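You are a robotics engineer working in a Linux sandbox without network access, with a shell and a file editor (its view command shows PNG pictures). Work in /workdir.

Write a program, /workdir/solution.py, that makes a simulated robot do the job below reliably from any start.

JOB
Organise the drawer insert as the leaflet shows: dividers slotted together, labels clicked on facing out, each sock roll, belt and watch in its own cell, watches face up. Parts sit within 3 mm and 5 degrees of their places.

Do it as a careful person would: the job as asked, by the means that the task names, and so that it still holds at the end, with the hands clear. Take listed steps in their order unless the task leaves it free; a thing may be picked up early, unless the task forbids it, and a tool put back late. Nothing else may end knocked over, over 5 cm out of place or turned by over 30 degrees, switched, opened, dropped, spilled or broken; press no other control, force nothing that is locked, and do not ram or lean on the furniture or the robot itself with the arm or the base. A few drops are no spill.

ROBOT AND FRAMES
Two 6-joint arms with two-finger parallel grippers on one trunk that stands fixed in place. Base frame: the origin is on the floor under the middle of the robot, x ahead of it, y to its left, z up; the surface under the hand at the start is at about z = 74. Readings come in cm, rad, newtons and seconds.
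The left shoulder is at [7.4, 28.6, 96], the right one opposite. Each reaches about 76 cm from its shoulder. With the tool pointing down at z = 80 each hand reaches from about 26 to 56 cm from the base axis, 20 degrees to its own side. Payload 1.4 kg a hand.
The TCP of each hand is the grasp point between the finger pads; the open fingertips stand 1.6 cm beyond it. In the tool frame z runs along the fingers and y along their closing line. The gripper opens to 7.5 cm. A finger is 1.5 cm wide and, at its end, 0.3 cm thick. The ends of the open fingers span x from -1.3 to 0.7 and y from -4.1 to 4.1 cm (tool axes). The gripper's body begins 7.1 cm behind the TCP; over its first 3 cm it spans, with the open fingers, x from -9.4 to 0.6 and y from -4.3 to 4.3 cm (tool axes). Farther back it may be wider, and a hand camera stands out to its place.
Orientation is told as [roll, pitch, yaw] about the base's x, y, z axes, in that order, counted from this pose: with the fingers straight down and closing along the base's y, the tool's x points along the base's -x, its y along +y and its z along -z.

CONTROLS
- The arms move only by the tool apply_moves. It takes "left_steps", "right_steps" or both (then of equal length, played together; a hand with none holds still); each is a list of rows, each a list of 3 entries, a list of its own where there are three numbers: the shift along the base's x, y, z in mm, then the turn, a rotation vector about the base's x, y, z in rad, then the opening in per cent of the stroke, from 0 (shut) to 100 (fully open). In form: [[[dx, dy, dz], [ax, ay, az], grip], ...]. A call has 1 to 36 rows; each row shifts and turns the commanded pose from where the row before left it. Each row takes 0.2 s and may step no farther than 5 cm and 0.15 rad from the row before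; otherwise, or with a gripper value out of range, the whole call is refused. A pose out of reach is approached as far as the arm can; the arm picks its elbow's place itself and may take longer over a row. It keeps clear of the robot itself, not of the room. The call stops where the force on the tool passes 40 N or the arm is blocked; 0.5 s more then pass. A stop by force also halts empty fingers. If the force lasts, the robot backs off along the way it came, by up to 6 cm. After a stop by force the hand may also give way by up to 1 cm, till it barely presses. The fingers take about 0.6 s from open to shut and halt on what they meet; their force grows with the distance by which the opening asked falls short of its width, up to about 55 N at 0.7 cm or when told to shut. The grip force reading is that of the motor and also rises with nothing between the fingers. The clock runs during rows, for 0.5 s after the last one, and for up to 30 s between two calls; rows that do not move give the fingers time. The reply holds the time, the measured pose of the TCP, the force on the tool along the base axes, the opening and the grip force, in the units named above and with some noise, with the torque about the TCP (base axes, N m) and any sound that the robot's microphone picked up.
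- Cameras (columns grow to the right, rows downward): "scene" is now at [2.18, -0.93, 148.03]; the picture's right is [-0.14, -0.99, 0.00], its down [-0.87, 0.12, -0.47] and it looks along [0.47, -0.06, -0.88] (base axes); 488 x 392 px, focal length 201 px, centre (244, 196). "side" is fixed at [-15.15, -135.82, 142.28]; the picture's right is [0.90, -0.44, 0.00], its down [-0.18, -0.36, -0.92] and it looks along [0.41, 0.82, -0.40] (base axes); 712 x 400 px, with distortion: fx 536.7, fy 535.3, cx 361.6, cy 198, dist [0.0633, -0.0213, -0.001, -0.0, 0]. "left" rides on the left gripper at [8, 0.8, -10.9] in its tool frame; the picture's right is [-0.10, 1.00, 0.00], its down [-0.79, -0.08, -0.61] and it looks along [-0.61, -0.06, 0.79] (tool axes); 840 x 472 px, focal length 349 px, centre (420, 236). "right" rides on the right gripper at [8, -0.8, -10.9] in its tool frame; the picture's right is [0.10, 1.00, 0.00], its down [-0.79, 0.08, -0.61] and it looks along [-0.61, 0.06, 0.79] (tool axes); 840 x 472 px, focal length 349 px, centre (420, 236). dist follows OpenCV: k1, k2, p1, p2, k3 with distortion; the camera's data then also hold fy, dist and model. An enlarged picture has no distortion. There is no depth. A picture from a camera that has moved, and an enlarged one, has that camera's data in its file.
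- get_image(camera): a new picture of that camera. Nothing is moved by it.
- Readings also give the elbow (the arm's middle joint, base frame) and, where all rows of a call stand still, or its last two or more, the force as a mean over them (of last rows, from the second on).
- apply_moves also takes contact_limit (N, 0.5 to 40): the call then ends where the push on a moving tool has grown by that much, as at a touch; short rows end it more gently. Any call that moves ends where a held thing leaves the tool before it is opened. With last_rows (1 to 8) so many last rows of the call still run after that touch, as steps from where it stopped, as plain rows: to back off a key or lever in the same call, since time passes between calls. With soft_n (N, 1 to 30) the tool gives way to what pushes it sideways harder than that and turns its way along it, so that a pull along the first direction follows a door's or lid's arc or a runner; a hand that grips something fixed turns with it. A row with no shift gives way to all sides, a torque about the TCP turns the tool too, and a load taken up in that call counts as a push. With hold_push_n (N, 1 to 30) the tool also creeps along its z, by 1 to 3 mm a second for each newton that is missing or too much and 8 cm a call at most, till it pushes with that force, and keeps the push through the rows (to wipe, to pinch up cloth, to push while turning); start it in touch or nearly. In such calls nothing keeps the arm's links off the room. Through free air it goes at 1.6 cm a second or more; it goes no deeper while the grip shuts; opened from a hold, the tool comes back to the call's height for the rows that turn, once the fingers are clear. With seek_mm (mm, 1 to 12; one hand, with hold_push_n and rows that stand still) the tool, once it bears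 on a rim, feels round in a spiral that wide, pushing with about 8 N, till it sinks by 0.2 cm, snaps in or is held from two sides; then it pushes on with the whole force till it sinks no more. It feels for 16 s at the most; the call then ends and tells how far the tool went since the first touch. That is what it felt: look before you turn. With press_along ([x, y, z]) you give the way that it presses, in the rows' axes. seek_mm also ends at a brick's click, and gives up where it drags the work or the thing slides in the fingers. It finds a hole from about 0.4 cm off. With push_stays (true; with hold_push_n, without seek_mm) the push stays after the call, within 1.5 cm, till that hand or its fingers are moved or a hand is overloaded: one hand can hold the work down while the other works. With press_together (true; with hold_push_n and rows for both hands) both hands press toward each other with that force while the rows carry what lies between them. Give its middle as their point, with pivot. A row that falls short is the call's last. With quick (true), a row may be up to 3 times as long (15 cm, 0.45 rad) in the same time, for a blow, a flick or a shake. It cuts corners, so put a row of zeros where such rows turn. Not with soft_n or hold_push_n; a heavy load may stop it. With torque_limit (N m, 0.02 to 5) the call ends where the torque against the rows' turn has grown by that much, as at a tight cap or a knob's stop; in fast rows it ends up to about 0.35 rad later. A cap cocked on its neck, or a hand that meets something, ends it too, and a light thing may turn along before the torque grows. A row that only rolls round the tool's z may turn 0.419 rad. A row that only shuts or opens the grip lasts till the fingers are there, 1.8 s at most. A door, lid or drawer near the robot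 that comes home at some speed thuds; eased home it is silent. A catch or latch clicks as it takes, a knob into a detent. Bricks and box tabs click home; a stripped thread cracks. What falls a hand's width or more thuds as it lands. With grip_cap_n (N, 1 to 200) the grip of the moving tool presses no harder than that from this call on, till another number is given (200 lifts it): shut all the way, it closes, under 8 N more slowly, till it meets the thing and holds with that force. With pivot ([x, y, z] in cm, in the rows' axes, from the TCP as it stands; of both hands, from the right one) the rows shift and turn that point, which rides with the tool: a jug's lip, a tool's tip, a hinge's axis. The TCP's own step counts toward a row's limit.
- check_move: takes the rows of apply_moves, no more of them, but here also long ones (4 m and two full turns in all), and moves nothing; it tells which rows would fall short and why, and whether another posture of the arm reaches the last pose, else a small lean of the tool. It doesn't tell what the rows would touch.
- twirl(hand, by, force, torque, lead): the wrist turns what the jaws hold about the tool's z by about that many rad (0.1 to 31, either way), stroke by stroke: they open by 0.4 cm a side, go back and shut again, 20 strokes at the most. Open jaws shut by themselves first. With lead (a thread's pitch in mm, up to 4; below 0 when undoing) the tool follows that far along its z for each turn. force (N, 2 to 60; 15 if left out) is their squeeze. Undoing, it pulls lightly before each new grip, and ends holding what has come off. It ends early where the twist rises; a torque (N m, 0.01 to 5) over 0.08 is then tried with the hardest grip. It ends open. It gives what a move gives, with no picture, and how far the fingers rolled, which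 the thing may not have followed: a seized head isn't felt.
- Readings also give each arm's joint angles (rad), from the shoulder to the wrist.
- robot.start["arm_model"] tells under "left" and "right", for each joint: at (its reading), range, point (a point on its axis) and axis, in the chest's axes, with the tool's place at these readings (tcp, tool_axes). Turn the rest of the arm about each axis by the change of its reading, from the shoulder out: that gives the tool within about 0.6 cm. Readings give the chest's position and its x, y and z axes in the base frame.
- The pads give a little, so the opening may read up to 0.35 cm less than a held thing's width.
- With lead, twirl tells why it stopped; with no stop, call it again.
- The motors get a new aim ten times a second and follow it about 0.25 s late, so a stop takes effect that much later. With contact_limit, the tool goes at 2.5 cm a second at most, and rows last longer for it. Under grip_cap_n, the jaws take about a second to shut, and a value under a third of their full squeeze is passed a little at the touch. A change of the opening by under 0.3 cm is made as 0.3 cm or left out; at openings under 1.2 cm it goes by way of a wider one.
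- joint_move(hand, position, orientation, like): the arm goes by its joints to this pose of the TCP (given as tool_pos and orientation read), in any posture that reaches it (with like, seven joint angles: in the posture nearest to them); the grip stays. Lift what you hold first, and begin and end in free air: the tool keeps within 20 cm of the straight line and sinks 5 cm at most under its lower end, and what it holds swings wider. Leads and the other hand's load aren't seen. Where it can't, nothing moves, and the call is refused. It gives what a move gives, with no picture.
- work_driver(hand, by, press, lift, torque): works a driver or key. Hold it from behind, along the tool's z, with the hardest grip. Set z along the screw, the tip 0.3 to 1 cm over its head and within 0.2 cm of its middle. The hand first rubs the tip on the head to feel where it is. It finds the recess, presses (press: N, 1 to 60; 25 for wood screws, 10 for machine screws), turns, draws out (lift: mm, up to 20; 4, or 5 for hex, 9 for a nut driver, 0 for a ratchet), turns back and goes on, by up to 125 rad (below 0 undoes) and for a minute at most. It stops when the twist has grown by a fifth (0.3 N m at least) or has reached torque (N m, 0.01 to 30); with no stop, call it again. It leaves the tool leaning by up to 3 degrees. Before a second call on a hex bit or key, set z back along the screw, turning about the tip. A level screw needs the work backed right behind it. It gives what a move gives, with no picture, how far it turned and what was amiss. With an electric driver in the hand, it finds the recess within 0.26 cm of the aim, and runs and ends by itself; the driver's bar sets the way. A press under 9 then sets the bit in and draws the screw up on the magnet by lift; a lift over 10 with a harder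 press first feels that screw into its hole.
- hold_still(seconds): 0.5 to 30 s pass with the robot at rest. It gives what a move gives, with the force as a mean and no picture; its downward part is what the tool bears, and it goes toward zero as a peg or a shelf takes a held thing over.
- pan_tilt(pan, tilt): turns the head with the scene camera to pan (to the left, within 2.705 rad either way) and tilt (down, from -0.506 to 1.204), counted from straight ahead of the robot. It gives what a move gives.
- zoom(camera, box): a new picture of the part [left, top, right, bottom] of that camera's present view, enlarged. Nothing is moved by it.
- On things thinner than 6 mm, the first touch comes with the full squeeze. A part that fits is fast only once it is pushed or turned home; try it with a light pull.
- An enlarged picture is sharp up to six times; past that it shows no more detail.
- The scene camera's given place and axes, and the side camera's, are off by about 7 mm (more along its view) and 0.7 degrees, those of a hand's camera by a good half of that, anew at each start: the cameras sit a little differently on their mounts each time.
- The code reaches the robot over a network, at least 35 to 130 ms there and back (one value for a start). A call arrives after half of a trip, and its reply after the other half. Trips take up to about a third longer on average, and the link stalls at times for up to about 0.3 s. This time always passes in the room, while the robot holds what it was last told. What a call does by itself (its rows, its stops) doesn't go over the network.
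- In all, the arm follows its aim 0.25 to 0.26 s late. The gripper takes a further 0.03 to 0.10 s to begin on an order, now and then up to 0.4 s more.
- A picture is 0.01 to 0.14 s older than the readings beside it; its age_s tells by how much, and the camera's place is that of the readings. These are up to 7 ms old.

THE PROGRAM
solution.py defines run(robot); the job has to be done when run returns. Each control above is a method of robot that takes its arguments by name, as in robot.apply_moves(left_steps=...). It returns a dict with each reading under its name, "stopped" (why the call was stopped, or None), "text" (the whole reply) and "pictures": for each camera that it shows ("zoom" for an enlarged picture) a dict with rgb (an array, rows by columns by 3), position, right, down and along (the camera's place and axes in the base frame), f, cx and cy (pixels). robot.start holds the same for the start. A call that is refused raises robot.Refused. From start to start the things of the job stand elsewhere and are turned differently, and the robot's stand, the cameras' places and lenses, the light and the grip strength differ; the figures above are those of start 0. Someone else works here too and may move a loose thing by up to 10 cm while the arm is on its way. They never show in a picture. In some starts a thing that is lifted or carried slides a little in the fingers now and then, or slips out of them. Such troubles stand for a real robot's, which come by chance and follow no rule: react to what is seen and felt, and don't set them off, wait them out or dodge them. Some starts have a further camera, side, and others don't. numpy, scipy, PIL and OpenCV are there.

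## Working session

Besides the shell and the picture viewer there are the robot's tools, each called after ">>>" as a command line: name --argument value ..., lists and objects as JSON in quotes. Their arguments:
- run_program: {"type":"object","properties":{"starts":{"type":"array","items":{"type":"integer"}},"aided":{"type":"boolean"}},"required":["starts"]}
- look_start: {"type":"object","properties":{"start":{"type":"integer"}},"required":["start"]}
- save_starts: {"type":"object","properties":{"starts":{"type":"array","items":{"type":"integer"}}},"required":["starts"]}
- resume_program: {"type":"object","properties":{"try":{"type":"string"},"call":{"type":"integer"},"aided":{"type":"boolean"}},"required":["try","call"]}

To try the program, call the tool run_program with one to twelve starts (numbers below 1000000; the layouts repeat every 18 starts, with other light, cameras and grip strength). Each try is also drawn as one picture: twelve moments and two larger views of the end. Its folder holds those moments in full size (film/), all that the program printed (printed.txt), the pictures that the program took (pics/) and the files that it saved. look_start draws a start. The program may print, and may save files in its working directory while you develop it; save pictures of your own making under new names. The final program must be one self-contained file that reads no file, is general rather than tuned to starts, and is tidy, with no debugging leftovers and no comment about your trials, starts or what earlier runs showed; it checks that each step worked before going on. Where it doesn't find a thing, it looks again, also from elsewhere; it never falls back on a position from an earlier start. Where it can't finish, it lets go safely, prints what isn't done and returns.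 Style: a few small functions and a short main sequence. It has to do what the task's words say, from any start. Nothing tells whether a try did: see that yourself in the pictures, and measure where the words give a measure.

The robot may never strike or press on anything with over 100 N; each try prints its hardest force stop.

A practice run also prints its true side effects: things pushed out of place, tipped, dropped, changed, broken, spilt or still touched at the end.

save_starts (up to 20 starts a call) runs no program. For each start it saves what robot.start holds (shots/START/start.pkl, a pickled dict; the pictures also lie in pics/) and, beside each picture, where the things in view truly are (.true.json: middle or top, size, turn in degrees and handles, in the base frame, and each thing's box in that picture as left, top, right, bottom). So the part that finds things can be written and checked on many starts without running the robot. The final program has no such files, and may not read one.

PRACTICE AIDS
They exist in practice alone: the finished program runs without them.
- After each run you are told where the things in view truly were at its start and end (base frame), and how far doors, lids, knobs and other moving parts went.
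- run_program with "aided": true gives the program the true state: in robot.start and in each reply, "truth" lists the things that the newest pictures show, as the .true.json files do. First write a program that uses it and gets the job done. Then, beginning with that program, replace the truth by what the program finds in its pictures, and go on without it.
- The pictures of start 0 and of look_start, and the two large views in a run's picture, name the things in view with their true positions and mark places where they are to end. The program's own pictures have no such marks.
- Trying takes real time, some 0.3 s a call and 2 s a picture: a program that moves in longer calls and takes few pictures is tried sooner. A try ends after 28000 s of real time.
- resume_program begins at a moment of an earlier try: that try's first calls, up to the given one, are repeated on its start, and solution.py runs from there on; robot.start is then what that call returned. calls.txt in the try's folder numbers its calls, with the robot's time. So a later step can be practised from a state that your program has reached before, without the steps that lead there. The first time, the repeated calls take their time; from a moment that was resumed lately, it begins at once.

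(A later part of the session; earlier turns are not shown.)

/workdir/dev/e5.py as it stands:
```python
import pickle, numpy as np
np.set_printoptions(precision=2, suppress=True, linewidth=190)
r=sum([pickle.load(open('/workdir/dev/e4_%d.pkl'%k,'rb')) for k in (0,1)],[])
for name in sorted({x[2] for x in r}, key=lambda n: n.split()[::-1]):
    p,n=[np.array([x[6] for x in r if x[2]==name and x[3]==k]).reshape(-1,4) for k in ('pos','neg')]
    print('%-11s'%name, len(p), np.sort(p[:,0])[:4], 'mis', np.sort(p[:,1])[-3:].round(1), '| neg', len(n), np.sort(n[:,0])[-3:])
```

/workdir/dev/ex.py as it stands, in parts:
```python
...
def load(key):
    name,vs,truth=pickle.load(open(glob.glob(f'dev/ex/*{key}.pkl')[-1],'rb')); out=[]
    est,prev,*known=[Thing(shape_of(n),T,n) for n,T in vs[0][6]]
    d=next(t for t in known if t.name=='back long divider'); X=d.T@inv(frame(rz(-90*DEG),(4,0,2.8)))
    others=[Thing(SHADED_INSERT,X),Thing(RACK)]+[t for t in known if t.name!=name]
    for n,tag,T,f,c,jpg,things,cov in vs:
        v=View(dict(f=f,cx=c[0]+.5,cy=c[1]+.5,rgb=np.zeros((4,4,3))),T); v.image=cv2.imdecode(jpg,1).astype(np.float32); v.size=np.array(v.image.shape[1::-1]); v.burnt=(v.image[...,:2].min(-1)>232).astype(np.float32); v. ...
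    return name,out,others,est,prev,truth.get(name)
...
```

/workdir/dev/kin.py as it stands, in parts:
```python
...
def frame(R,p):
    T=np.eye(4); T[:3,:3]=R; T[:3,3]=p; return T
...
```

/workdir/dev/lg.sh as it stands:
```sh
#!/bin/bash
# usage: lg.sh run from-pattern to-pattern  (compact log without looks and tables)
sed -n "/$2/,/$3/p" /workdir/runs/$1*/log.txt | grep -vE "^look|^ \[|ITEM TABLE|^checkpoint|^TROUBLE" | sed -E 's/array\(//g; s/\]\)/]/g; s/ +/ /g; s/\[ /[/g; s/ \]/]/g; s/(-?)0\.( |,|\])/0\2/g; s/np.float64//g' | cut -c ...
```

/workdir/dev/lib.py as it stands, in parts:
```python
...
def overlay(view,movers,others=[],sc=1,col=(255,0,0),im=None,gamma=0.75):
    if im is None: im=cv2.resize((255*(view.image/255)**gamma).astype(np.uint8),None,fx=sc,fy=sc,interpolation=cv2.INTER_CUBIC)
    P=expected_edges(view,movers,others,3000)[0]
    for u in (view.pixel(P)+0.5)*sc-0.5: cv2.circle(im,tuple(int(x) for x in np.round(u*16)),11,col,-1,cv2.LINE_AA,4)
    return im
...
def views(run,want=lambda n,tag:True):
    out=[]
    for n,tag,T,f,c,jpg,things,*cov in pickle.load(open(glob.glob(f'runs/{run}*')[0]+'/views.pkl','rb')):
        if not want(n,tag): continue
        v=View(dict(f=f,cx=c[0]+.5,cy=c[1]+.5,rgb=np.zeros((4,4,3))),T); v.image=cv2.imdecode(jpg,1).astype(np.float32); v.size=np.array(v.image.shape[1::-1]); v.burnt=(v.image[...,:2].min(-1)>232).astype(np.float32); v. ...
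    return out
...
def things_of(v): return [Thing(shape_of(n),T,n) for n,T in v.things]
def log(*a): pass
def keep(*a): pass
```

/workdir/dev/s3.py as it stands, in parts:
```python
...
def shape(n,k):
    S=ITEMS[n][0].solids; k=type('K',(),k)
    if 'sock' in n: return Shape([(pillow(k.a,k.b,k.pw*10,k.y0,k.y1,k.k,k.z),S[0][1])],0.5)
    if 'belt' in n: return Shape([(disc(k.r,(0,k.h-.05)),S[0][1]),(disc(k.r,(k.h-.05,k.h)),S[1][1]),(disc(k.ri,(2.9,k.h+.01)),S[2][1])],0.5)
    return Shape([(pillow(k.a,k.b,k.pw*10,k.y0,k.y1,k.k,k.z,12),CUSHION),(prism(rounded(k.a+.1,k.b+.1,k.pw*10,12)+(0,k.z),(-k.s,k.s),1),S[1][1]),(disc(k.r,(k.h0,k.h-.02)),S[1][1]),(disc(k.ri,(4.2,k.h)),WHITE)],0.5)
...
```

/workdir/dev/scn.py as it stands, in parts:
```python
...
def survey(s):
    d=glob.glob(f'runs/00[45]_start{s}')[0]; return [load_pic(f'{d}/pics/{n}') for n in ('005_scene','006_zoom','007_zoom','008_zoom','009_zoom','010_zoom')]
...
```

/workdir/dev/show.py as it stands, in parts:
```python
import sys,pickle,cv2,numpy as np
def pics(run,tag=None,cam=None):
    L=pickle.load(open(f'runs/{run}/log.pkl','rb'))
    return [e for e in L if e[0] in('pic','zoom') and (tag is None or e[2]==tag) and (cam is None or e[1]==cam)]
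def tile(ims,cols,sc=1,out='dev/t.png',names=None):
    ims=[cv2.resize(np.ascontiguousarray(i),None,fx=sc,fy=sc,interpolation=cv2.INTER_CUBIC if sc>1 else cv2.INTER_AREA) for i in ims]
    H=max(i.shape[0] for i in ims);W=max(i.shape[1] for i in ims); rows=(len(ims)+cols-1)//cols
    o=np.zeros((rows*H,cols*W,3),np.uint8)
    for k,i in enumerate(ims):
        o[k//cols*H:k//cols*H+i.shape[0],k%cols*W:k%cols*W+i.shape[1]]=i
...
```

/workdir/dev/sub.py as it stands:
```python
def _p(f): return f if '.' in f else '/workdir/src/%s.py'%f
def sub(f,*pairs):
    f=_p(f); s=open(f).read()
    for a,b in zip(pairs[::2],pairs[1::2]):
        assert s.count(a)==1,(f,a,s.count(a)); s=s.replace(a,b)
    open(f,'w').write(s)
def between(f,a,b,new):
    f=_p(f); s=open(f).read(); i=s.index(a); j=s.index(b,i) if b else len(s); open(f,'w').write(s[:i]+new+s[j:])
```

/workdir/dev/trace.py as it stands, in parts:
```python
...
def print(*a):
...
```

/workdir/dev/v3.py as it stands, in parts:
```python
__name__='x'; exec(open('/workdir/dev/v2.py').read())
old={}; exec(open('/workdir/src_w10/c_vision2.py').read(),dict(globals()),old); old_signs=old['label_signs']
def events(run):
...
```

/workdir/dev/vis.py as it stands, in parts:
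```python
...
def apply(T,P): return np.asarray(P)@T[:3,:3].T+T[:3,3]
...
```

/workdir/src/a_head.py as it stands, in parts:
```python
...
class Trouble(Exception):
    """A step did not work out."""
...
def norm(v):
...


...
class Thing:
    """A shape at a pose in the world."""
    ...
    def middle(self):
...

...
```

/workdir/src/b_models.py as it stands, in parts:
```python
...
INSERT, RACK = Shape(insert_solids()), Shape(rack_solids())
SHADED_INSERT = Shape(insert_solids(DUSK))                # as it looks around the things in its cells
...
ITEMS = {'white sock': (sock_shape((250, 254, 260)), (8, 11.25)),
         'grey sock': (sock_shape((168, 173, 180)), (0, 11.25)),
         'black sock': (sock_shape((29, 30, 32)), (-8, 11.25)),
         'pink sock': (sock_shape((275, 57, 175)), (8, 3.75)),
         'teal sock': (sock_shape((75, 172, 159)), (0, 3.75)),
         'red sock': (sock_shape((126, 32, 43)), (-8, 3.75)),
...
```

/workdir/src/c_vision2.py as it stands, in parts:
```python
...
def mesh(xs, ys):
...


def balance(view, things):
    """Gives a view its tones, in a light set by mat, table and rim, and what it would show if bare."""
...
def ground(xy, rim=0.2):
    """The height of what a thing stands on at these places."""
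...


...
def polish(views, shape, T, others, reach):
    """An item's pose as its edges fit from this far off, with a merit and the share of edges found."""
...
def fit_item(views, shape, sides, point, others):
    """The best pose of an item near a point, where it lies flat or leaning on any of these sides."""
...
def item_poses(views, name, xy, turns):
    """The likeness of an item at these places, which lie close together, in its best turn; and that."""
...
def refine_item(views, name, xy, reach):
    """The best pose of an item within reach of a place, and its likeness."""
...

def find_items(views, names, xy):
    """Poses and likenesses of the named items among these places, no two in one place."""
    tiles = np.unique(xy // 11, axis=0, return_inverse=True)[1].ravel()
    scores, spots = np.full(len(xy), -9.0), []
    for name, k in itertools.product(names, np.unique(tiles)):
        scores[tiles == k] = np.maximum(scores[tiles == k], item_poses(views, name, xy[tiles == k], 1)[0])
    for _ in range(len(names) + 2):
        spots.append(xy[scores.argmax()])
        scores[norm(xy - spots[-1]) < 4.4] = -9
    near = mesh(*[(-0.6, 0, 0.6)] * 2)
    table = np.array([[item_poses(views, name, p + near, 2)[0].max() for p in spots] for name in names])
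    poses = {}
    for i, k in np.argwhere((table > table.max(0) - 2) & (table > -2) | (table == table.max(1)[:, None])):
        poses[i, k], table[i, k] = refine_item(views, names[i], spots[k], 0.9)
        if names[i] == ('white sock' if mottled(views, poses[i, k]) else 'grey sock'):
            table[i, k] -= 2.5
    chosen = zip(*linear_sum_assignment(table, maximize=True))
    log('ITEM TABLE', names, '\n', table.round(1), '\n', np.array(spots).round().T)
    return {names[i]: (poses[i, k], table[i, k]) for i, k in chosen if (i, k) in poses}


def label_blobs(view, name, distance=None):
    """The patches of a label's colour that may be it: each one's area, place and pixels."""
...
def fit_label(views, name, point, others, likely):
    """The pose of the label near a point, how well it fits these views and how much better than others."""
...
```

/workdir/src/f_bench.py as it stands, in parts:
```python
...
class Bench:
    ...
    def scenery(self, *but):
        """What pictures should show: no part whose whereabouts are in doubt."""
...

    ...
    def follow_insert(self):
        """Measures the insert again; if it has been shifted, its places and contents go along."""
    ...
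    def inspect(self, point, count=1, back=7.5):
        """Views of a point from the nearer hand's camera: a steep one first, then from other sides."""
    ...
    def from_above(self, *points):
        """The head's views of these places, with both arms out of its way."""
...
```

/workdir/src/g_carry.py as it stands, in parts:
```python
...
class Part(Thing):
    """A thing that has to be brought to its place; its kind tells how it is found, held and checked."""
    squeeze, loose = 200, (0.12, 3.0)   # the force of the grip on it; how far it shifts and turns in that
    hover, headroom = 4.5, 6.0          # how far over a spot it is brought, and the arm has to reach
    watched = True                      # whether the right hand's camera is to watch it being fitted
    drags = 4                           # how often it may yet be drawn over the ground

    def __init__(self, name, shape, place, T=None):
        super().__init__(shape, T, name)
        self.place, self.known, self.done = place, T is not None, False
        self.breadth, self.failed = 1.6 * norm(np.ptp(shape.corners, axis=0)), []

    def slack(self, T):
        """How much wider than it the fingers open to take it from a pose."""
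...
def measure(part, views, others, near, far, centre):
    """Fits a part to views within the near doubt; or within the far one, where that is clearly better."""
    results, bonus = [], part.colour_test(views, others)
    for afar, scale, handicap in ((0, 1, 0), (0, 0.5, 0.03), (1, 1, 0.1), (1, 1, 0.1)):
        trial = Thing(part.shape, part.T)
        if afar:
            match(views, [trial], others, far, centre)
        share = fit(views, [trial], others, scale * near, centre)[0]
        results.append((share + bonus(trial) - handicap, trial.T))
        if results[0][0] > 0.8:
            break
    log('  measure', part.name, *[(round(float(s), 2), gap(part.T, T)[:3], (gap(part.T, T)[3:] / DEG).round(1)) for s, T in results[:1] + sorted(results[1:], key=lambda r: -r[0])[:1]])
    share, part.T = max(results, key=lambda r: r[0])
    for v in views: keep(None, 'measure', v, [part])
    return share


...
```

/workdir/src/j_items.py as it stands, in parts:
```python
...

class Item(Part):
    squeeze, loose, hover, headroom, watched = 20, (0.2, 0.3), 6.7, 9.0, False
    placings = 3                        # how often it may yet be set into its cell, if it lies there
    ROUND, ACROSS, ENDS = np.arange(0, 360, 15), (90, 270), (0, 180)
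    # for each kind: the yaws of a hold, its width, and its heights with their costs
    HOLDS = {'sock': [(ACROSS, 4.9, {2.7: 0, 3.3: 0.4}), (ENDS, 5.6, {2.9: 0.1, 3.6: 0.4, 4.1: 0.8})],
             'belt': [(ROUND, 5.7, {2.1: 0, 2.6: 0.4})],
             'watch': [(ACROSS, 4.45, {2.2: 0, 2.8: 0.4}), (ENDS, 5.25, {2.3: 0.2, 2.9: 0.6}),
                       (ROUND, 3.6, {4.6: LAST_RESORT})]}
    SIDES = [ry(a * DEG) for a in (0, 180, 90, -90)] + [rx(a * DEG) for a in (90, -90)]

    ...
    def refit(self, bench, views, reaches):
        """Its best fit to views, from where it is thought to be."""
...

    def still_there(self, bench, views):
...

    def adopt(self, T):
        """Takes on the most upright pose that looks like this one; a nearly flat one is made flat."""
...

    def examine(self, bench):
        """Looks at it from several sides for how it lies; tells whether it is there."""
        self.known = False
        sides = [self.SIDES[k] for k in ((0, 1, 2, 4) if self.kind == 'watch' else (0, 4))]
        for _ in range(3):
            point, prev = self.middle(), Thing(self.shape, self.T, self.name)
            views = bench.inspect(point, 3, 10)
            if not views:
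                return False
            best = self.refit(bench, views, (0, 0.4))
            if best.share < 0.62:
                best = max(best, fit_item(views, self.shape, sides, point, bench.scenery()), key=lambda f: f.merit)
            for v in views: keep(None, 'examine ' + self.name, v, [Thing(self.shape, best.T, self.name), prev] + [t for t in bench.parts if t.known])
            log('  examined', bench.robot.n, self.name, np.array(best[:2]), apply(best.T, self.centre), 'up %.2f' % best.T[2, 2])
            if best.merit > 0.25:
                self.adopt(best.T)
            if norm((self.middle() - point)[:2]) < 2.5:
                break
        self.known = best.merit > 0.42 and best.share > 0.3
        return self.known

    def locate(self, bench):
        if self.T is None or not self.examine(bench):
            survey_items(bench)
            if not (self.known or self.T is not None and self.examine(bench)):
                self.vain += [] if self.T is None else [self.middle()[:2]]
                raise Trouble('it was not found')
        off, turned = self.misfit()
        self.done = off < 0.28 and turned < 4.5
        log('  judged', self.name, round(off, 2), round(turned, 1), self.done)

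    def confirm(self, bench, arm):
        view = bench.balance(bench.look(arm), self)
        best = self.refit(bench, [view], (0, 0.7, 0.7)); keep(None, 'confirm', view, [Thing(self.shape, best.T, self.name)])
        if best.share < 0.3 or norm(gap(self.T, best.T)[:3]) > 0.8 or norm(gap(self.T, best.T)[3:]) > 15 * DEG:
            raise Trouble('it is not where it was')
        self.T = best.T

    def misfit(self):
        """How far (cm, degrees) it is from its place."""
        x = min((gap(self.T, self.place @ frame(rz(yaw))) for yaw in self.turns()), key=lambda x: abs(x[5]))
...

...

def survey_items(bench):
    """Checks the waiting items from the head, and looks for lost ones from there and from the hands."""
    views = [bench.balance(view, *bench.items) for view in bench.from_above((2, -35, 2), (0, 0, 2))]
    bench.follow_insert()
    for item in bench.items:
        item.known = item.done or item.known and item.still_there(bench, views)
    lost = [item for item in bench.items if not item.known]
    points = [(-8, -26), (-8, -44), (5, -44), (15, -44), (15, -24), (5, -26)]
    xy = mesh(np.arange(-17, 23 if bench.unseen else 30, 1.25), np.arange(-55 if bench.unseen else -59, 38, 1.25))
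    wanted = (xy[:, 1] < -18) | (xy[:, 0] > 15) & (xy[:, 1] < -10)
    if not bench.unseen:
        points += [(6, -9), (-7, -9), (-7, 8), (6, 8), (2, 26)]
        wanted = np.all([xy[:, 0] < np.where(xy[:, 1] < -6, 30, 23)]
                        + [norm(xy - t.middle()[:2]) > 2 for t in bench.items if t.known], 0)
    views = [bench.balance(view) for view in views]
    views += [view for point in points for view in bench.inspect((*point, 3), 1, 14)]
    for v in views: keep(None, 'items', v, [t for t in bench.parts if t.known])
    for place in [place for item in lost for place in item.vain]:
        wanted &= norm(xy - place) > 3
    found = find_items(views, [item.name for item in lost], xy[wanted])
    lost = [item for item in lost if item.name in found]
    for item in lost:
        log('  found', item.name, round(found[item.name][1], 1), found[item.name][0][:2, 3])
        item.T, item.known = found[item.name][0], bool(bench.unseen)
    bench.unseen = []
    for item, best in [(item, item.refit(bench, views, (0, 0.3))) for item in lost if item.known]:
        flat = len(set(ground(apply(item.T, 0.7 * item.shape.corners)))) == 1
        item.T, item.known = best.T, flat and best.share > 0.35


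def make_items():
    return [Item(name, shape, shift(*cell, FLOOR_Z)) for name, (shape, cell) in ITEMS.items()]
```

```bash
cd /workdir; export OMP_NUM_THREADS=1; (timeout 270 python dev/e4.py 0 & timeout 270 python dev/e4.py 1; wait); python dev/e5.py | cut -c1-70; cat > dev/e7.py <<'E'
exec(open('/workdir/dev/lib.py').read())
import re
for run in sorted(glob.glob('runs/03[37]_*'))[int(sys.argv[1])::2]:
    n0 = min(e[0] for e in pickle.load(open(run+'/views.pkl','rb')) if e[1]=='items')
    vs = views(run[5:], lambda n,t: n==n0 and t=='items'); others=[Thing(SHADED_INSERT), Thing(RACK)]+things_of(vs[0])
    for v in vs: balance(v, others)
    xy = mesh(np.arange(-17, 23, 1.25), np.arange(-55, 38, 1.25)); wanted = (xy[:, 1] < -18) | (xy[:, 0] > 15) & (xy[:, 1] < -10)
    f = find_items(vs, list(ITEMS), xy[wanted]); old={}
    for m in re.finditer(r'  found (\w+ \w+) (\S+) \[(.*)\]', open(run+'/log.txt').read()): old.setdefault(m[1],(float(m[2]),np.array(m[3].split(),float)))
    print(run[5:], len(f), 'moved %.1f'%max(norm(f[k][0][:2,3]-old[k][1]) for k in f), 'least old %.1f new %.1f'%(min(o[0] for o in old.values()), min(x[1] for x in f.values())), flush=True)
E
(timeout 400 python dev/e7.py 0 & timeout 400 python dev/e7.py 1; wait) | paste - -
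```

```text
black belt  28 [0.57 0.58 0.64 0.64] mis [2.8 3.1 3.1] | neg 3 [0.22 0
brown belt  24 [0.49 0.5  0.51 0.55] mis [2.7 2.8 3.2] | neg 0 []
cream belt  23 [0.64 0.64 0.65 0.68] mis [2.7 2.9 3.6] | neg 0 []
black sock  28 [0.16 0.73 0.82 0.83] mis [1.9 1.9 5.6] | neg 5 [0.16 0
grey sock   34 [0.55 0.61 0.61 0.63] mis [2.4 2.5 2.7] | neg 6 [0.36 0
pink sock   28 [0.   0.59 0.64 0.65] mis [3.1 3.7 9. ] | neg 7 [0.25 0
red sock    24 [0.73 0.88 0.89 0.9 ] mis [1.5 1.6 2.4] | neg 3 [0.08 0
teal sock   26 [0.52 0.57 0.61 0.64] mis [2.7 3.3 4. ] | neg 12 [0.2  
white sock  46 [0.1  0.54 0.65 0.65] mis [5.3 5.6 5.7] | neg 5 [0.3  0
blue watch  24 [0.47 0.57 0.57 0.59] mis [3.7 4.2 5.9] | neg 3 [0.04 0
gold watch  25 [0.39 0.42 0.43 0.43] mis [4.3 4.5 4.6] | neg 6 [0.18 0
red watch   23 [0.31 0.69 0.73 0.73] mis [3.2 3.7 3.7] | neg 1 [0.08]
033_start101 12 moved 0.1 least old 0.1 new -0.0	033_start100 12 moved 0.1 least old 1.3 new 1.2
033_start103 12 moved 0.1 least old 1.4 new 1.0	033_start102 12 moved 0.1 least old 1.6 new 1.2
033_start107 12 moved 0.1 least old 0.8 new 0.7	033_start105 12 moved 0.1 least old -0.5 new 0.6
033_start109 12 moved 0.0 least old -0.3 new -0.2	033_start111 12 moved 0.1 least old 0.9 new 0.7
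033_start96 12 moved 0.1 least old 1.1 new 1.0	033_start97 12 moved 0.1 least old 1.4 new 1.1
033_start98 12 moved 0.1 least old 1.0 new 0.8	033_start99 12 moved 0.1 least old -0.0 new -0.0
037_start112 12 moved 0.1 least old 1.1 new 0.6	037_start113 12 moved 0.2 least old 1.4 new 0.7
037_start114 12 moved 0.1 least old 1.1 new 1.2	037_start115 12 moved 0.1 least old 1.5 new 0.7
037_start116 12 moved 0.1 least old 1.6 new 1.3	037_start117 12 moved 0.1 least old 0.7 new 0.7
037_start119 12 moved 0.1 least old 0.2 new 0.3	037_start118 12 moved 0.1 least old 1.0 new 0.6
037_start121 12 moved 0.2 least old 2.0 new 1.4	037_start120 12 moved 0.1 least old 1.5 new 1.3
037_start122 12 moved 0.1 least old 0.4 new 0.7	037_start123 12 moved 0.1 least old 0.9 new 0.3
```

```bash
cd /workdir; python - <<'E'
import pickle, numpy as np
np.set_printoptions(precision=2, suppress=True, linewidth=190)
r=sum([pickle.load(open('/workdir/dev/e1_%d.pkl'%k,'rb')) for k in (0,1)],[])
def sm(x):
    e,m,g,c=x[6]; s=e-.5*max(0,abs(c)-.2)-.2*max(0,m-4); return s, s+.07*g
for title,sel,rev in (('pos near',lambda x:x[3]=='pos' and x[4]<.8,False),('pos far',lambda x:x[3]=='pos' and x[4]>=.8 and sm(x)[1]<.55,True),('neg',lambda x:x[3]=='neg',True)):
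    print(title)
    for x in sorted(filter(sel,r),key=lambda x:sm(x)[1],reverse=rev)[:9]: print('  ',*x[:3],x[5].round(),np.array(sm(x)))
r=sum([pickle.load(open('/workdir/dev/e4_%d.pkl'%k,'rb')) for k in (0,1)],[])
print('confirm')
for x in sorted([x for x in r if x[3]=='pos'],key=lambda x:sm(x)[0])[:10]: print('  ',*x[:3],x[5].round(),np.array(x[6]), np.array(sm(x)))
E
dev/lg.sh 037_start120 "checkpoint black_sock" "PRINT 800" 150 | tail -22;  dev/lg.sh 037_start116 "MOVE pink sock" "PRINT 729" 150 | tail -4; dev/lg.sh 037_start119 "MOVE yellow" "PRINT 576" 150 | tail -12
```

```text
pos near
   037_start123 1446 black belt [-20.  -7.   1.] [ 0.06 -0.1 ]
   037_start119 856 grey sock [ 25. -43.   2.] [0.3  0.33]
   037_start121 799 black belt [ 8. -4.  2.] [0.48 0.43]
   037_start121 1298 black belt [ 8. -4.  2.] [0.49 0.44]
   031_start93 1364 gold watch [  8. -13.   3.] [0.5  0.46]
   037_start121 1348 black belt [ 8. -4.  2.] [0.52 0.46]
   037_start121 1248 black belt [ 8. -4.  2.] [0.54 0.49]
   037_start121 1305 black belt [ 8. -4.  2.] [0.53 0.49]
   037_start121 1255 black belt [ 8. -4.  2.] [0.53 0.49]
pos far
   037_start121 1620 black belt [ 8. -4.  2.] [0.56 0.53]
   037_start119 1294 grey sock [30.  1.  2.] [0.61 0.52]
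   037_start121 1448 black belt [ 8. -4.  2.] [0.52 0.49]
   037_start121 1291 black belt [ 8. -4.  2.] [0.52 0.48]
   037_start119 1525 black belt [11. -2.  7.] [0.51 0.47]
   037_start119 1288 grey sock [26. -2.  1.] [0.42 0.45]
   037_start121 1437 black belt [ 8. -4.  3.] [0.47 0.45]
   037_start119 1233 grey sock [21. -5.  2.] [0.4  0.45]
   037_start119 1578 black belt [ 8. -4.  2.] [0.54 0.45]
neg
   037_start119 983 grey sock [ 34. -51.   2.] [0.59 0.53]
   033_start111 579 black sock [-7.  4.  3.] [0.48 0.34]
   037_start119 936 grey sock [ 30. -41.   2.] [0.34 0.33]
   037_start123 1497 black belt [-23. -19.   1.] [0.4  0.33]
   037_start119 992 grey sock [ 36. -50.   2.] [0.41 0.3 ]
   037_start119 847 grey sock [ 30. -41.   2.] [0.31 0.28]
   031_start89 1092 black belt [ 0. -4.  2.] [0.22 0.18]
   033_start101 903 black belt [ 0. -3.  2.] [0.23 0.17]
   037_start123 1029 black belt [  7. -11.   2.] [0.2  0.16]
confirm
   033_start96 689 pink sock [ -2. -22.   2.] [ 0.    8.96 -8.1   0.1 ] [-0.99 -1.56]
   037_start112 624 black sock [  6. -40.   2.] [ 0.16  5.57 -4.27 -0.13] [-0.16 -0.46]
   033_start101 564 white sock [  6. -22.   2.] [ 0.1   3.88 -2.24  0.1 ] [ 0.1  -0.06]
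   033_start101 1028 blue watch [-13. -45.   2.] [ 0.57  5.89 -3.39  0.08] [ 0.2  -0.04]
   033_start109 565 white sock [  7. -22.   2.] [ 0.54  5.6  -1.06 -0.06] [0.22 0.14]
   037_start122 1019 gold watch [ 10. -50.   1.] [ 0.39  4.47 -1.59 -0.  ] [0.29 0.18]
   033_start109 577 white sock [  6. -22.   2.] [ 0.65  5.73 -1.28  0.02] [0.31 0.22]
   037_start112 1040 red watch [  6. -31.   2.] [ 0.31  3.72  0.91 -0.04] [0.31 0.38]
   033_start111 804 gold watch [ 14. -50.   2.] [ 0.43  4.29 -1.18  0.07] [0.38 0.29]
   037_start113 531 white sock [  6. -22.   2.] [ 0.65  5.34 -0.73  0.05] [0.39 0.34]
MOVE pink sock 781 right 5.6 from [-2.25 -22.11 -0.03] [yaw -6 lean 45] to [8. 3.75 0.95] [yaw -0 lean 46] set_down t 1628.8
 item pink sock [1.11 0.88] at [-2.22 -22.05 -0.01] [0.03 0.06 0.02] [1. -1. 1.]
 picked 792 width 5.5 of 5.6 force 16.4 [0.11 -0.03 -0.01]
 insert 0.83 [0 0.08 -0.24]
 measure pink sock (0.66, [0.19, -0.02, -0.05], [0, 0, 0]) (0.69, [1.07, 0 , 0.39], [0 , -27.6, 0])
PRINT 797 pink sock: a pose is out of reach of the right arm; trying again
PRINT 798 pink sock: a pose is out of reach of the right arm; trying again
PRINT 799 pink sock: a pose is out of reach of the right arm; trying again
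PRINT 800 pink sock: a pose is out of reach of the right arm
 item teal sock [1.1 0.9] at [-0.03 3.76 0.82] [0.05 0.02 0.02] [1. -1. 0]
 examined 1118 teal sock [1.1 0.9] [-0.09 3.73 3.22] up 1.00
 judged teal sock 0.09 1.4 True
PRINT 1119 The drawer insert is organised.
 item black belt [-0.41 -0.28] at [11.01 -4.25 0.8] [-0.04 0.05 0] [0 1. -2.]
 examined 1578 black belt [0.2 0.32] [8. -3.96 2.33] up -1.00
PRINT 1578 black belt: it was not found
 insert 0.82 [-0.03 0.04 -0.09]
 item black belt [-0.75 -0.58] at [10.86 -4.31 0.83] [-0.19 -0.01 0.03] [2. 1. -3.]
 examined 1586 black belt [-0.09 0.07] [9.16 -2.88 3.54] up 0.09
 insert 0.81 [-0.03 0.05 -0.12]
 item brown belt [0.94 0.77] at [-11.08 -21.99 0.01] [-0.04 -0.04 0] [0 0 2.]
 item cream belt [1.1 0.92] at [-2.29 -30.93 0.03] [-0.07 0.05 0] [1. 1. -6.]
 item gold watch [0.92 0.74] at [14.28 -24.8 -0.01] [-0.06 0 0] [0 0 1.]
 item red watch [1.06 0.92] at [6.39 -30.87 -0.03] [-0.02 -0.07 0] [-1. 0 -1.]
TIME UP
```

```bash
cd /workdir; python - <<'E'
import re,glob,numpy as np
for f in sorted(glob.glob('runs/03[137]_*/log.txt')):
    last=''
    for l in open(f):
        if l.startswith('  picked'): last=l.split()[1]
        if l.startswith('  measure'):
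            v=[float(x) for x in re.findall(r'-?\d+\.\d*(?:e-?\d+)?',l)]
            if len(v)==14 and v[7]>v[0] and (np.linalg.norm(np.subtract(v[8:11],v[1:4]))>.35 or np.linalg.norm(np.subtract(v[11:],v[4:7]))>6):
                print(f[5:17],last,l.split('(')[0][10:],v[0],'->',v[7:])
E
cat > dev/e8.py <<'E'
exec(open('/workdir/dev/lib.py').read())
for run,names in (('037_start119',['grey sock','blue watch']),('037_start121',['black belt']),('037_start123',['black belt']),('037_start118',['black belt'])):
    n0 = sorted({e[0] for e in pickle.load(open('runs/'+run+'/views.pkl','rb')) if e[1]=='items'})[1]
    vs = views(run, lambda n,t: n==n0 and t=='items'); others=[Thing(SHADED_INSERT), Thing(RACK)]+things_of(vs[0])
    names=[n for n in ITEMS if n not in [t.name for t in others]]
    for v in vs: balance(v, others)
    xy = mesh(np.arange(-17, 30, 1.25), np.arange(-59, 38, 1.25))
    wanted = np.all([xy[:, 0] < np.where(xy[:, 1] < -6, 30, 23)]+ [norm(xy - t.middle()[:2]) > 2 for t in others if t.name in ITEMS], 0)
    def log(*a): print(run,*a)
    f = find_items(vs, names, xy[wanted])
E
timeout 400 python dev/e8.py
```

```text
031_start85/ 170 middle short divider  0.27 -> [0.65, -0.03, 0.01, -1.17, -0.0, -0.5, 0.1]
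031_start85/ 257 pink label  0.39 -> [0.73, 0.0, -0.11, -1.18, -1.2, -0.5, 0.2]
031_start86/ 520 white sock  0.31 -> [0.48, 0.05, 0.42, -0.75, 9.5, 0.0, 0.1]
031_start86/ 835 teal sock  0.75 -> [0.77, -0.63, 0.0, 0.01, 0.1, 13.2, 0.1]
031_start88/ 391 green label  0.51 -> [0.85, -0.02, -0.17, -0.28, 1.1, -0.0, 0.1]
031_start89/ 697 grey sock  0.21 -> [0.29, 0.11, -0.52, -1.44, 0.4, 0.0, -0.0]
031_start90/ 64 back long divider  0.2 -> [0.37, -0.03, 0.17, -2.9, 2.9, 0.1, 0.1]
031_start92/ 63 back long divider  0.26 -> [0.57, -0.01, 0.04, -0.39, 2.1, 0.0, -0.0]
031_start93/ 359 green label  0.41 -> [0.44, -0.01, 0.77, 0.92, -40.9, -0.0, -0.5]
031_start93/ 359 green label  0.39 -> [0.42, -0.21, -0.13, 0.45, 29.9, 0.4, 1.1]
031_start93/ 737 green label  0.73 -> [0.86, 0.01, 0.21, -0.24, 1.9, -0.0, 0.1]
033_start102 617 white sock  0.64 -> [0.67, 0.46, 0.06, 0.0, 0.0, -6.1, -0.0]
033_start102 728 grey sock  0.28 -> [0.3, 1.95, 0.04, 0.59, 0.1, -13.9, 0.0]
033_start105 695 grey sock  0.23 -> [0.32, -0.03, -0.55, -1.36, -11.9, -0.0, 0.1]
033_start107 67 back long divider  0.36 -> [0.63, -0.01, 0.02, -0.61, 3.9, -0.0, -0.1]
033_start107 799 pink sock  0.5 -> [0.53, 0.37, -0.0, -0.12, 0.0, -6.2, -0.1]
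037_start112 960 gold watch  0.25 -> [0.37, 0.04, 0.2, 0.5, 3.4, -0.0, 0.0]
037_start112 1048 red watch  0.39 -> [0.53, 0.0, 0.71, -0.16, 0.6, 0.0, -0.0]
037_start116 1077 red watch  0.3 -> [0.41, -0.04, 0.11, -0.47, 2.2, -0.0, 0.0]
037_start118 485 white sock  0.65 -> [0.67, -0.61, -0.03, -0.07, -0.0, 14.2, 0.1]
037_start120 792 pink sock  0.66 -> [0.69, 1.07, 0.0, 0.39, -0.0, -27.6, 0.0]
037_start120 792 pink sock  0.66 -> [0.67, -0.7, 0.06, -0.08, 1.8, 17.1, -0.2]
037_start122 734 teal sock  0.67 -> [0.69, -0.32, 0.01, -0.04, 0.1, 9.8, 0.0]
037_start119 ITEM TABLE ['grey sock', 'blue watch'] 
 [[ 1.4  1.2  0.6  0.3]
 [ 0.8 -0.8 -0.9 -1.7]] 
 [[  0.  24.  24.  24.]
 [ -4. -45. -24. -33.]]
037_start121 ITEM TABLE ['black belt'] 
 [[ 0.5 -0.9 -0.8]] 
 [[-1. 10. 12.]
 [14. 14. -4.]]
037_start123 ITEM TABLE ['black belt', 'gold watch'] 
 [[ 1.4  0.2 -3.3 -0.4]
 [-2.8 -4.   0.6 -2.5]] 
 [[ 13.  13.  18.  29.]
 [-12.  14. -16. -15.]]
037_start118 ITEM TABLE ['black belt'] 
 [[-0.6 -0.7 -0.9]] 
 [[ 10. -12.   0.]
 [ 14.   1.  14.]]
```

```bash
cd /workdir; cat > dev/bf.sh <<'E'
#!/bin/bash
# usage: bf.sh run pattern before [after] [width]
grep -vE "^look|^ \[|ITEM TABLE|^checkpoint|^TROUBLE" /workdir/runs/$1/log.txt | grep -m1 -B$3 -A${4:-0} -E "$2" | sed -E 's/array\(//g; s/\]\)/]/g; s/ +/ /g; s/\[ /[/g; s/ \]/]/g; s/(-?)0\.( |,|\])/0\2/g; s/np.float64//g' | cut -c1-${5:-160}
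E
chmod +x dev/bf.sh; dev/bf.sh 037_start116 "PRINT 729" 3 5; echo; dev/bf.sh 037_start119 "PRINT 576" 22 8; grep -h "found blue watch" runs/037_start119/log.txt | head -1;  grep -h "item blue watch" runs/037_start119/log.txt | head -2
```

```text
MOVE pink sock 716 left 4.9 from [-2.18 -22.01 0.06] [yaw -97 lean 21] to [8. 3.75 0.95] [yaw -90 lean 20] set_down t 1469.6
 item pink sock [1.2 0.94] at [-2.15 -22.06 0.05] [0.03 -0.05 -0.01] [-1. 0 2.]
 picked 729 width 0.0 of 4.9 force 43.4 [0.17 0.03 0.01]
PRINT 729 pink sock: the fingers did not catch it
 insert 0.81 [-0.02 -0.02 0.08]
 item pink sock [-1.57 -0.99] at [-2.33 -21.56 0] [-0.19 0.5 0] [0 0 2.]
 examined 743 pink sock [1.05 0.87] [5.55 -21.62 2.48] up 1.00
 item pink sock [1.12 0.86] at [5.55 -21.61 0.08] [0 0 0.08] [0 1. 0]
 examined 749 pink sock [1.12 0.86] [5.58 -21.63 2.48] up 1.00

 located yellow label 0.96 0.77 ([2.37, 27.91, 0.9], [-0.01, 0 , 1.], [-1. , 0 , -0.01])
MOVE yellow label 502 left 4.4 from [2.37 27.91 0.9] [yaw -0 lean 38] to [-8.3 15.5 6.7] [yaw 90 lean -52] hang_label t 1033.1
 confirm 0.89 [0.06 0.03 -0.06] [-0.17 -0.12 0.1]
 picked 513 width 4.3 of 4.4 force 50.3 [0.13 0.12 0.06]
 insert 0.86 [-0.02 0.03 -0.1]
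 measure yellow label (1.05, [0.02, 0.03, 0.06], [-0.4, -0.2, -0.2])
 straddle [0 0.09 0.24] [-0.42 0.08 0.12]
 insert 0.85 [-0.01 0.03 -0.1]
 located yellow label 0.0 0.0 0.0
 leads yellow label [(10, [-17., 23.]), (8, [21., 11.]), (4, [16., -25.]), (5, [24., -15.]), (2, [-9., 15.]), (3, [26., 9.]), (2, [21., 33.]), (2, [20, 26.])]
 located yellow label 0.0 0.0 0.0
 located yellow label 0.0 0.0 0.0
 leads yellow label []
 leads yellow label []
 leads yellow label []
 leads yellow label [(2, [-4., 7.]), (1, [5., 7.])]
 located yellow label 0.0 0.0 0.0
 located yellow label 0.0 0.0 0.0
 leads yellow label []
 leads yellow label []
 leads yellow label []
 leads yellow label []
PRINT 576 yellow label: it was not found
 insert 0.85 [-0.01 0.03 -0.1]
 fit_label 1.94
 located yellow label 0.85 0.43 ([-8.66, 15.54, 6.02], [-0.01, 1. , -0.04], [-0.01, 0.04, 1.])
MOVE yellow label 584 left 1.68 from [-8.66 15.54 6.02] [yaw 0 lean 8] to [-12.5 -11.25 6.] [yaw -90 lean 7] click_label t 1264.4
 confirm 0.88 [-0.06 0.03 0.12] [1.74 0.95 -0.81]
 picked 595 width 1.6 of 1.68 force 51.1 [0.03 -0.01 -0.02]
 insert 0.96 [0.01 0.04 -0.1]
 measure yellow label (0.25, [0.02, -0.08, -0.12], [0.4, -0.3, 0.6]) (0.16, [0.02, -0.06, -0.06], [0.2, -0.3, 0.5])
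  found blue watch 0.2 [-12.95 -45.6 ]
   item blue watch [0.74 0.67] at [-13.02 -44.85  -0.39] [-0.07  0.75  0.41] [12.  0. -2.]
```

```bash
cd /workdir; python - <<'E'
exec(open('dev/sub.py').read())
between('c_vision2', "def find_items(", "    near = mesh(*[(-0.6, 0, 0.6)] * 2)", '''def likely_spots(views, names, xy, count):
    """Those of these places, well apart, that look most like any of the named items."""
    tiles = np.unique(xy // 11, axis=0, return_inverse=True)[1].ravel()
    scores, spots = np.full(len(xy), -9.0), []
    for name, k in itertools.product(names, np.unique(tiles)):
        scores[tiles == k] = np.maximum(scores[tiles == k], item_poses(views, name, xy[tiles == k], 1)[0])
    for _ in range(count):
        spots.append(xy[scores.argmax()])
        scores[norm(xy - spots[-1]) < 4.4] = -9
    return spots


def find_items(views, names, xy):
    """Poses of the named items among these places, no two in one place."""
    spots = likely_spots(views, names, xy, len(names) + 2)
''')
sub('c_vision2', "    return {names[i]: (poses[i, k], table[i, k]) for i, k in chosen if (i, k) in poses}\n",
'''    return {names[i]: poses.get((i, k)) for i, k in chosen}


def item_leads(views, name, spots, others):
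    """Poses of an item near these spots, the likeliest by its colours and edges first."""
    leads = []
    for spot in spots:
        T, score = refine_item(views, name, spot, 0.9)
        starts = (T, 0.3), (frame(T[:3, :3], (*spot, T[2, 3])), 0.6)
        best = max((polish(views, ITEMS[name][0], start, others, reach) for start, reach in starts),
                   key=lambda f: f.merit)
        leads.append((score + 10 * max(0, best.merit - 0.2), best.T if best.merit > 0.2 else T))
        log('  lead', name, spot, round(score, 1), round(best.merit, 2))
    return [T for _, T in sorted(leads, key=lambda lead: -lead[0])]
''')
between('j_items', "    def examine(self, bench):", "        off, turned = self.misfit()", '''    def examine(self, bench):
        """Looks at it from several sides for how it lies; tells whether it is there."""
        sides = [self.SIDES[k] for k in ((0, 1, 2, 4) if self.kind == 'watch' else (0, 4))]
        for _ in range(3):
            point = self.middle()
            views = bench.inspect(point, 3, 10)
            if not views:
                break
            best = self.refit(bench, views, (0, 0.4))
            best = best._replace(merit=best.merit + 0.05)
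            if best.share < 0.62:
                best = max(best, fit_item(views, self.shape, sides, point, bench.scenery()), key=lambda f: f.merit)
            for v in views: keep(None, 'examine ' + self.name, v, [Thing(self.shape, best.T, self.name), self] + [t for t in bench.parts if t.known])
            log('  examined', bench.robot.n, self.name, np.array(best[:2]), apply(best.T, self.centre), 'up %.2f' % best.T[2, 2])
            if best.merit > 0.25:
                self.adopt(best.T)
            if norm((self.middle() - point)[:2]) < 2.5:
                return best.merit > 0.42 and best.share > 0.3
        return False

    def leads(self, bench):
        """Poses where it may be: where it was, then where something like it shows on the table."""
        if self.T is not None:
            yield self.T
        self.T = None
        views = survey(bench, ITEM_AREA + [(6, -9), (-7, -9), (-7, 8), (6, 8), (2, 26)])
        taken = np.array([item.middle()[:2] for item in bench.items if item.T is not None] + self.vain)
        xy = mesh(np.arange(-17, 30, 1.25), np.arange(-59, 38, 1.25))
        xy, cells = xy[(xy[:, 0] < 23) | (xy[:, 1] < -6)], np.array([item.place[:2, 3] for item in bench.items])
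        xy, cells = [places[norm(places[:, None] - taken).min(1) > 2.3] for places in (xy, cells)]
        spots = likely_spots(views, [self.name], xy, 4) + list(cells)
        for T in item_leads(views, self.name, spots, bench.scenery())[:2]:
            yield T
            self.vain.append(T[:2, 3])

    def locate(self, bench):
        if bench.unseen:
            find_all_items(bench)
        last = self.T
        for self.T in self.leads(bench):
            if self.known or self.examine(bench):
                break
        else:
            self.T = last
            raise Trouble('it was not found')
''')
between('j_items', "def survey_items(bench):", "def make_items():", '''def survey(bench, points=()):
    """Views from the head, which show whether the items are still in their places, and of these points."""
    views = [bench.balance(view, *bench.items) for view in bench.from_above((2, -35, 2), (0, 0, 2))]
    bench.follow_insert()
    for item in bench.items:
        item.known = item.done or item.known and item.still_there(bench, views)
    views = [bench.balance(view) for view in views]
    views += [view for point in points for view in bench.inspect((*point, 3), 1, 14)]
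    for v in views: keep(None, 'items', v, [t for t in bench.parts if t.known])
    return views


def find_all_items(bench):
    """Tells the waiting items apart; one that lies askew is left to be examined in its turn."""
    views, xy = survey(bench, ITEM_AREA), mesh(np.arange(-17, 23, 1.25), np.arange(-55, -10, 1.25))
    poses = find_items(views, list(ITEMS), xy[(xy[:, 1] < -18) | (xy[:, 0] > 15)])
    for item in bench.items:
        item.T, item.known = poses[item.name], poses[item.name] is not None
    bench.unseen = []
    for item, best in [(item, item.refit(bench, views, (0, 0.3))) for item in bench.items if item.known]:
        flat = len(set(ground(apply(item.T, 0.7 * item.shape.corners)))) == 1
        item.T, item.known = best.T, flat and best.share > 0.35


''')
sub('j_items', "class Item(Part):\n", "ITEM_AREA = [(-8, -26), (-8, -44), (5, -44), (15, -44), (15, -24), (5, -26)]\n\n\nclass Item(Part):\n",
 "    squeeze, loose, hover, headroom, watched = 20, (0.2, 0.3), 6.7, 9.0, False\n", "    squeeze, loose, hover, headroom, watched, sure = 20, (0.2, 0.3), 6.7, 9.0, False, 0.55\n")
sub('g_carry', "        if results[0][0] > 0.8:\n", "        if results[0][0] > part.sure:\n",
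 "    drags = 4   ", "    sure = 0.8                          # the share of its edges that leaves no doubt of a fit\n    drags = 4   ")
E
cat > dev/e8.py <<'E'
exec(open('/workdir/dev/lib.py').read())
def log(*a): out.append(a[2:])
for run,name in (('037_start119','grey sock'),('037_start121','black belt'),('037_start123','black belt'),('037_start118','black belt')):
    n0 = sorted({e[0] for e in pickle.load(open('runs/'+run+'/views.pkl','rb')) if e[1]=='items'})[1]
    vs = views(run, lambda n,t: n==n0 and t=='items'); others=[Thing(SHADED_INSERT), Thing(RACK)]+things_of(vs[0])
    for v in vs: balance(v, others)
    taken=np.array([t.middle()[:2] for t in others if t.name in ITEMS]); out=[]; t0=time.time()
    xy = mesh(np.arange(-17, 30, 1.25), np.arange(-59, 38, 1.25))
    xy, cells = xy[(xy[:, 0] < 23) | (xy[:, 1] < -6)], np.array([c for _,c in ITEMS.values()],float)
    xy, cells = [places[norm(places[:, None] - taken).min(1) > 2.3] for places in (xy, cells)]
    L=item_leads(vs, name, likely_spots(vs,[name],xy,4)+list(cells), others)
    print(run,name,[T[:2,3].round(1) for T in L[:2]],'%.0f s'%(time.time()-t0), *['%s %s %s;'%o for o in sorted(out,key=lambda o:-o[1]-10*max(0,o[2]-.2))[:3]])
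vs=views('037_start119', lambda n,t: 513<n<530 and t=='look'); others=[Thing(SHADED_INSERT), Thing(RACK)]+[t for t in things_of(vs[-1]) if t.name!='yellow label']
print([v.n for v in vs]); vs=[balance(v,others) for v in vs[-3:]]; print(fit_label(vs,'yellow label',np.array([-8.3,15.5,5.5]),others,None)[1:])
E
timeout 500 python dev/e8.py
```

```text
037_start119 grey sock [array([-0.1, -3.8]), array([-0.1, -3.8])] 30 s [ 0.5 -4. ] 1.4 0.96; [ 0.   -3.75] 1.5 0.95; [ 24.25 -45.25] 1.2 0.34;
037_start121 black belt [array([ 8. , -3.8]), array([ 27.8, -14.9])] 16 s [ 8.   -3.75] -2.3 0.54; [ 29.25 -12.75] -1.2 0.29; [ 25.5  -10.25] -1.4 0.28;
037_start123 black belt [array([12.5, 12.4]), array([ 28.5, -14.9])] 15 s [13.  13.5] 0.2 0.36; [ 29.25 -15.25] -0.4 0.41; [ 13.  -11.5] 1.4 0.06;
037_start118 black belt [array([ 8.1, -3.9]), array([11.1, 13.2])] 15 s [ 8.   -3.75] -2.5 0.75; [10.5 13.5] -0.6 -0.34; [-12.   1.] -0.7 -0.28;
[517, 529]
(0.0, 0.0)
```

```bash
cd /workdir; sed -i "s/513<n<530/520<n<536/; s/\[:3\]\])$/[:6]])/; s/for run,name in (.*):/for run,name in (('037_start123','black belt'),):/" dev/e8.py; timeout 500 python dev/e8.py
```

```text
037_start123 black belt [array([12.5, 12.4]), array([ 12.9, -10.6])] 15 s [13.  13.5] 0.2 0.36; [ 13.  -11.5] 1.4 0.06; [ 29.25 -15.25] -0.4 0.38; [24.25 -9.  ] -0.8 0.42; [ 8.   -3.75] -3.5 0.59; [  8.   -11.25] -2.5 0.03;
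[529, 532, 534]
(0.0, 0.0)
```

```bash
cd /workdir; python - <<'E'
exec(open('dev/sub.py').read())
sub('c_vision2', "(score + 10 * max(0, best.merit - 0.2),", "(max(score, -1) + 12 * max(0, best.merit - 0.2),")
E
cat > dev/e9.py <<'E'
exec(open('/workdir/dev/lib.py').read())
vs=views('037_start119', lambda n,t: (515<n<536 or 577<n<602) and t=='look'); others=[Thing(SHADED_INSERT), Thing(RACK)]+[t for t in things_of(vs[-1]) if t.name!='yellow label']
ims=[]
for v in vs[:10]:
    balance(v,others); im=overlay(v,[Thing(INSERT)]); print(v.n,[(round(b[0]),b[1].round()) for b in label_blobs(v,'yellow label')]); ims.append(cv2.resize(im,(350,197),interpolation=cv2.INTER_AREA))
ims=ims[:8]; ims+=[ims[0]*0]*(-len(ims)%4); cv2.imwrite('dev/t.png',np.vstack([np.hstack(ims[i:i+4]) for i in range(0,len(ims),4)])[...,::-1])
E
python dev/e9.py
```

```text
517 [(22, array([-8., 12.,  2.]))]
529 []
532 [(3, array([-9., 16.,  6.]))]
534 []
579 [(5, array([-9., 16.,  7.]))]
581 [(3, array([ 21., -32.,  -0.]))]
584 [(5, array([-9., 17.,  6.])), (2, array([ 19., -36.,  -0.]))]
587 [(3, array([ 17., -24.,   0.])), (4, array([-8., -2.,  2.])), (2, array([-8., -1.,  5.])), (6, array([43., 23., -1.])), (2, array([ 8., -1.,  4.])), (2, array([7., 6., 4.])), (3, array([-9., 17.,  6.]))]
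591 [(3, array([ 21., -32.,  -0.]))]
599 [(19, array([-13., -17.,   4.])), (7, array([ 17., -27.,   0.]))]
```

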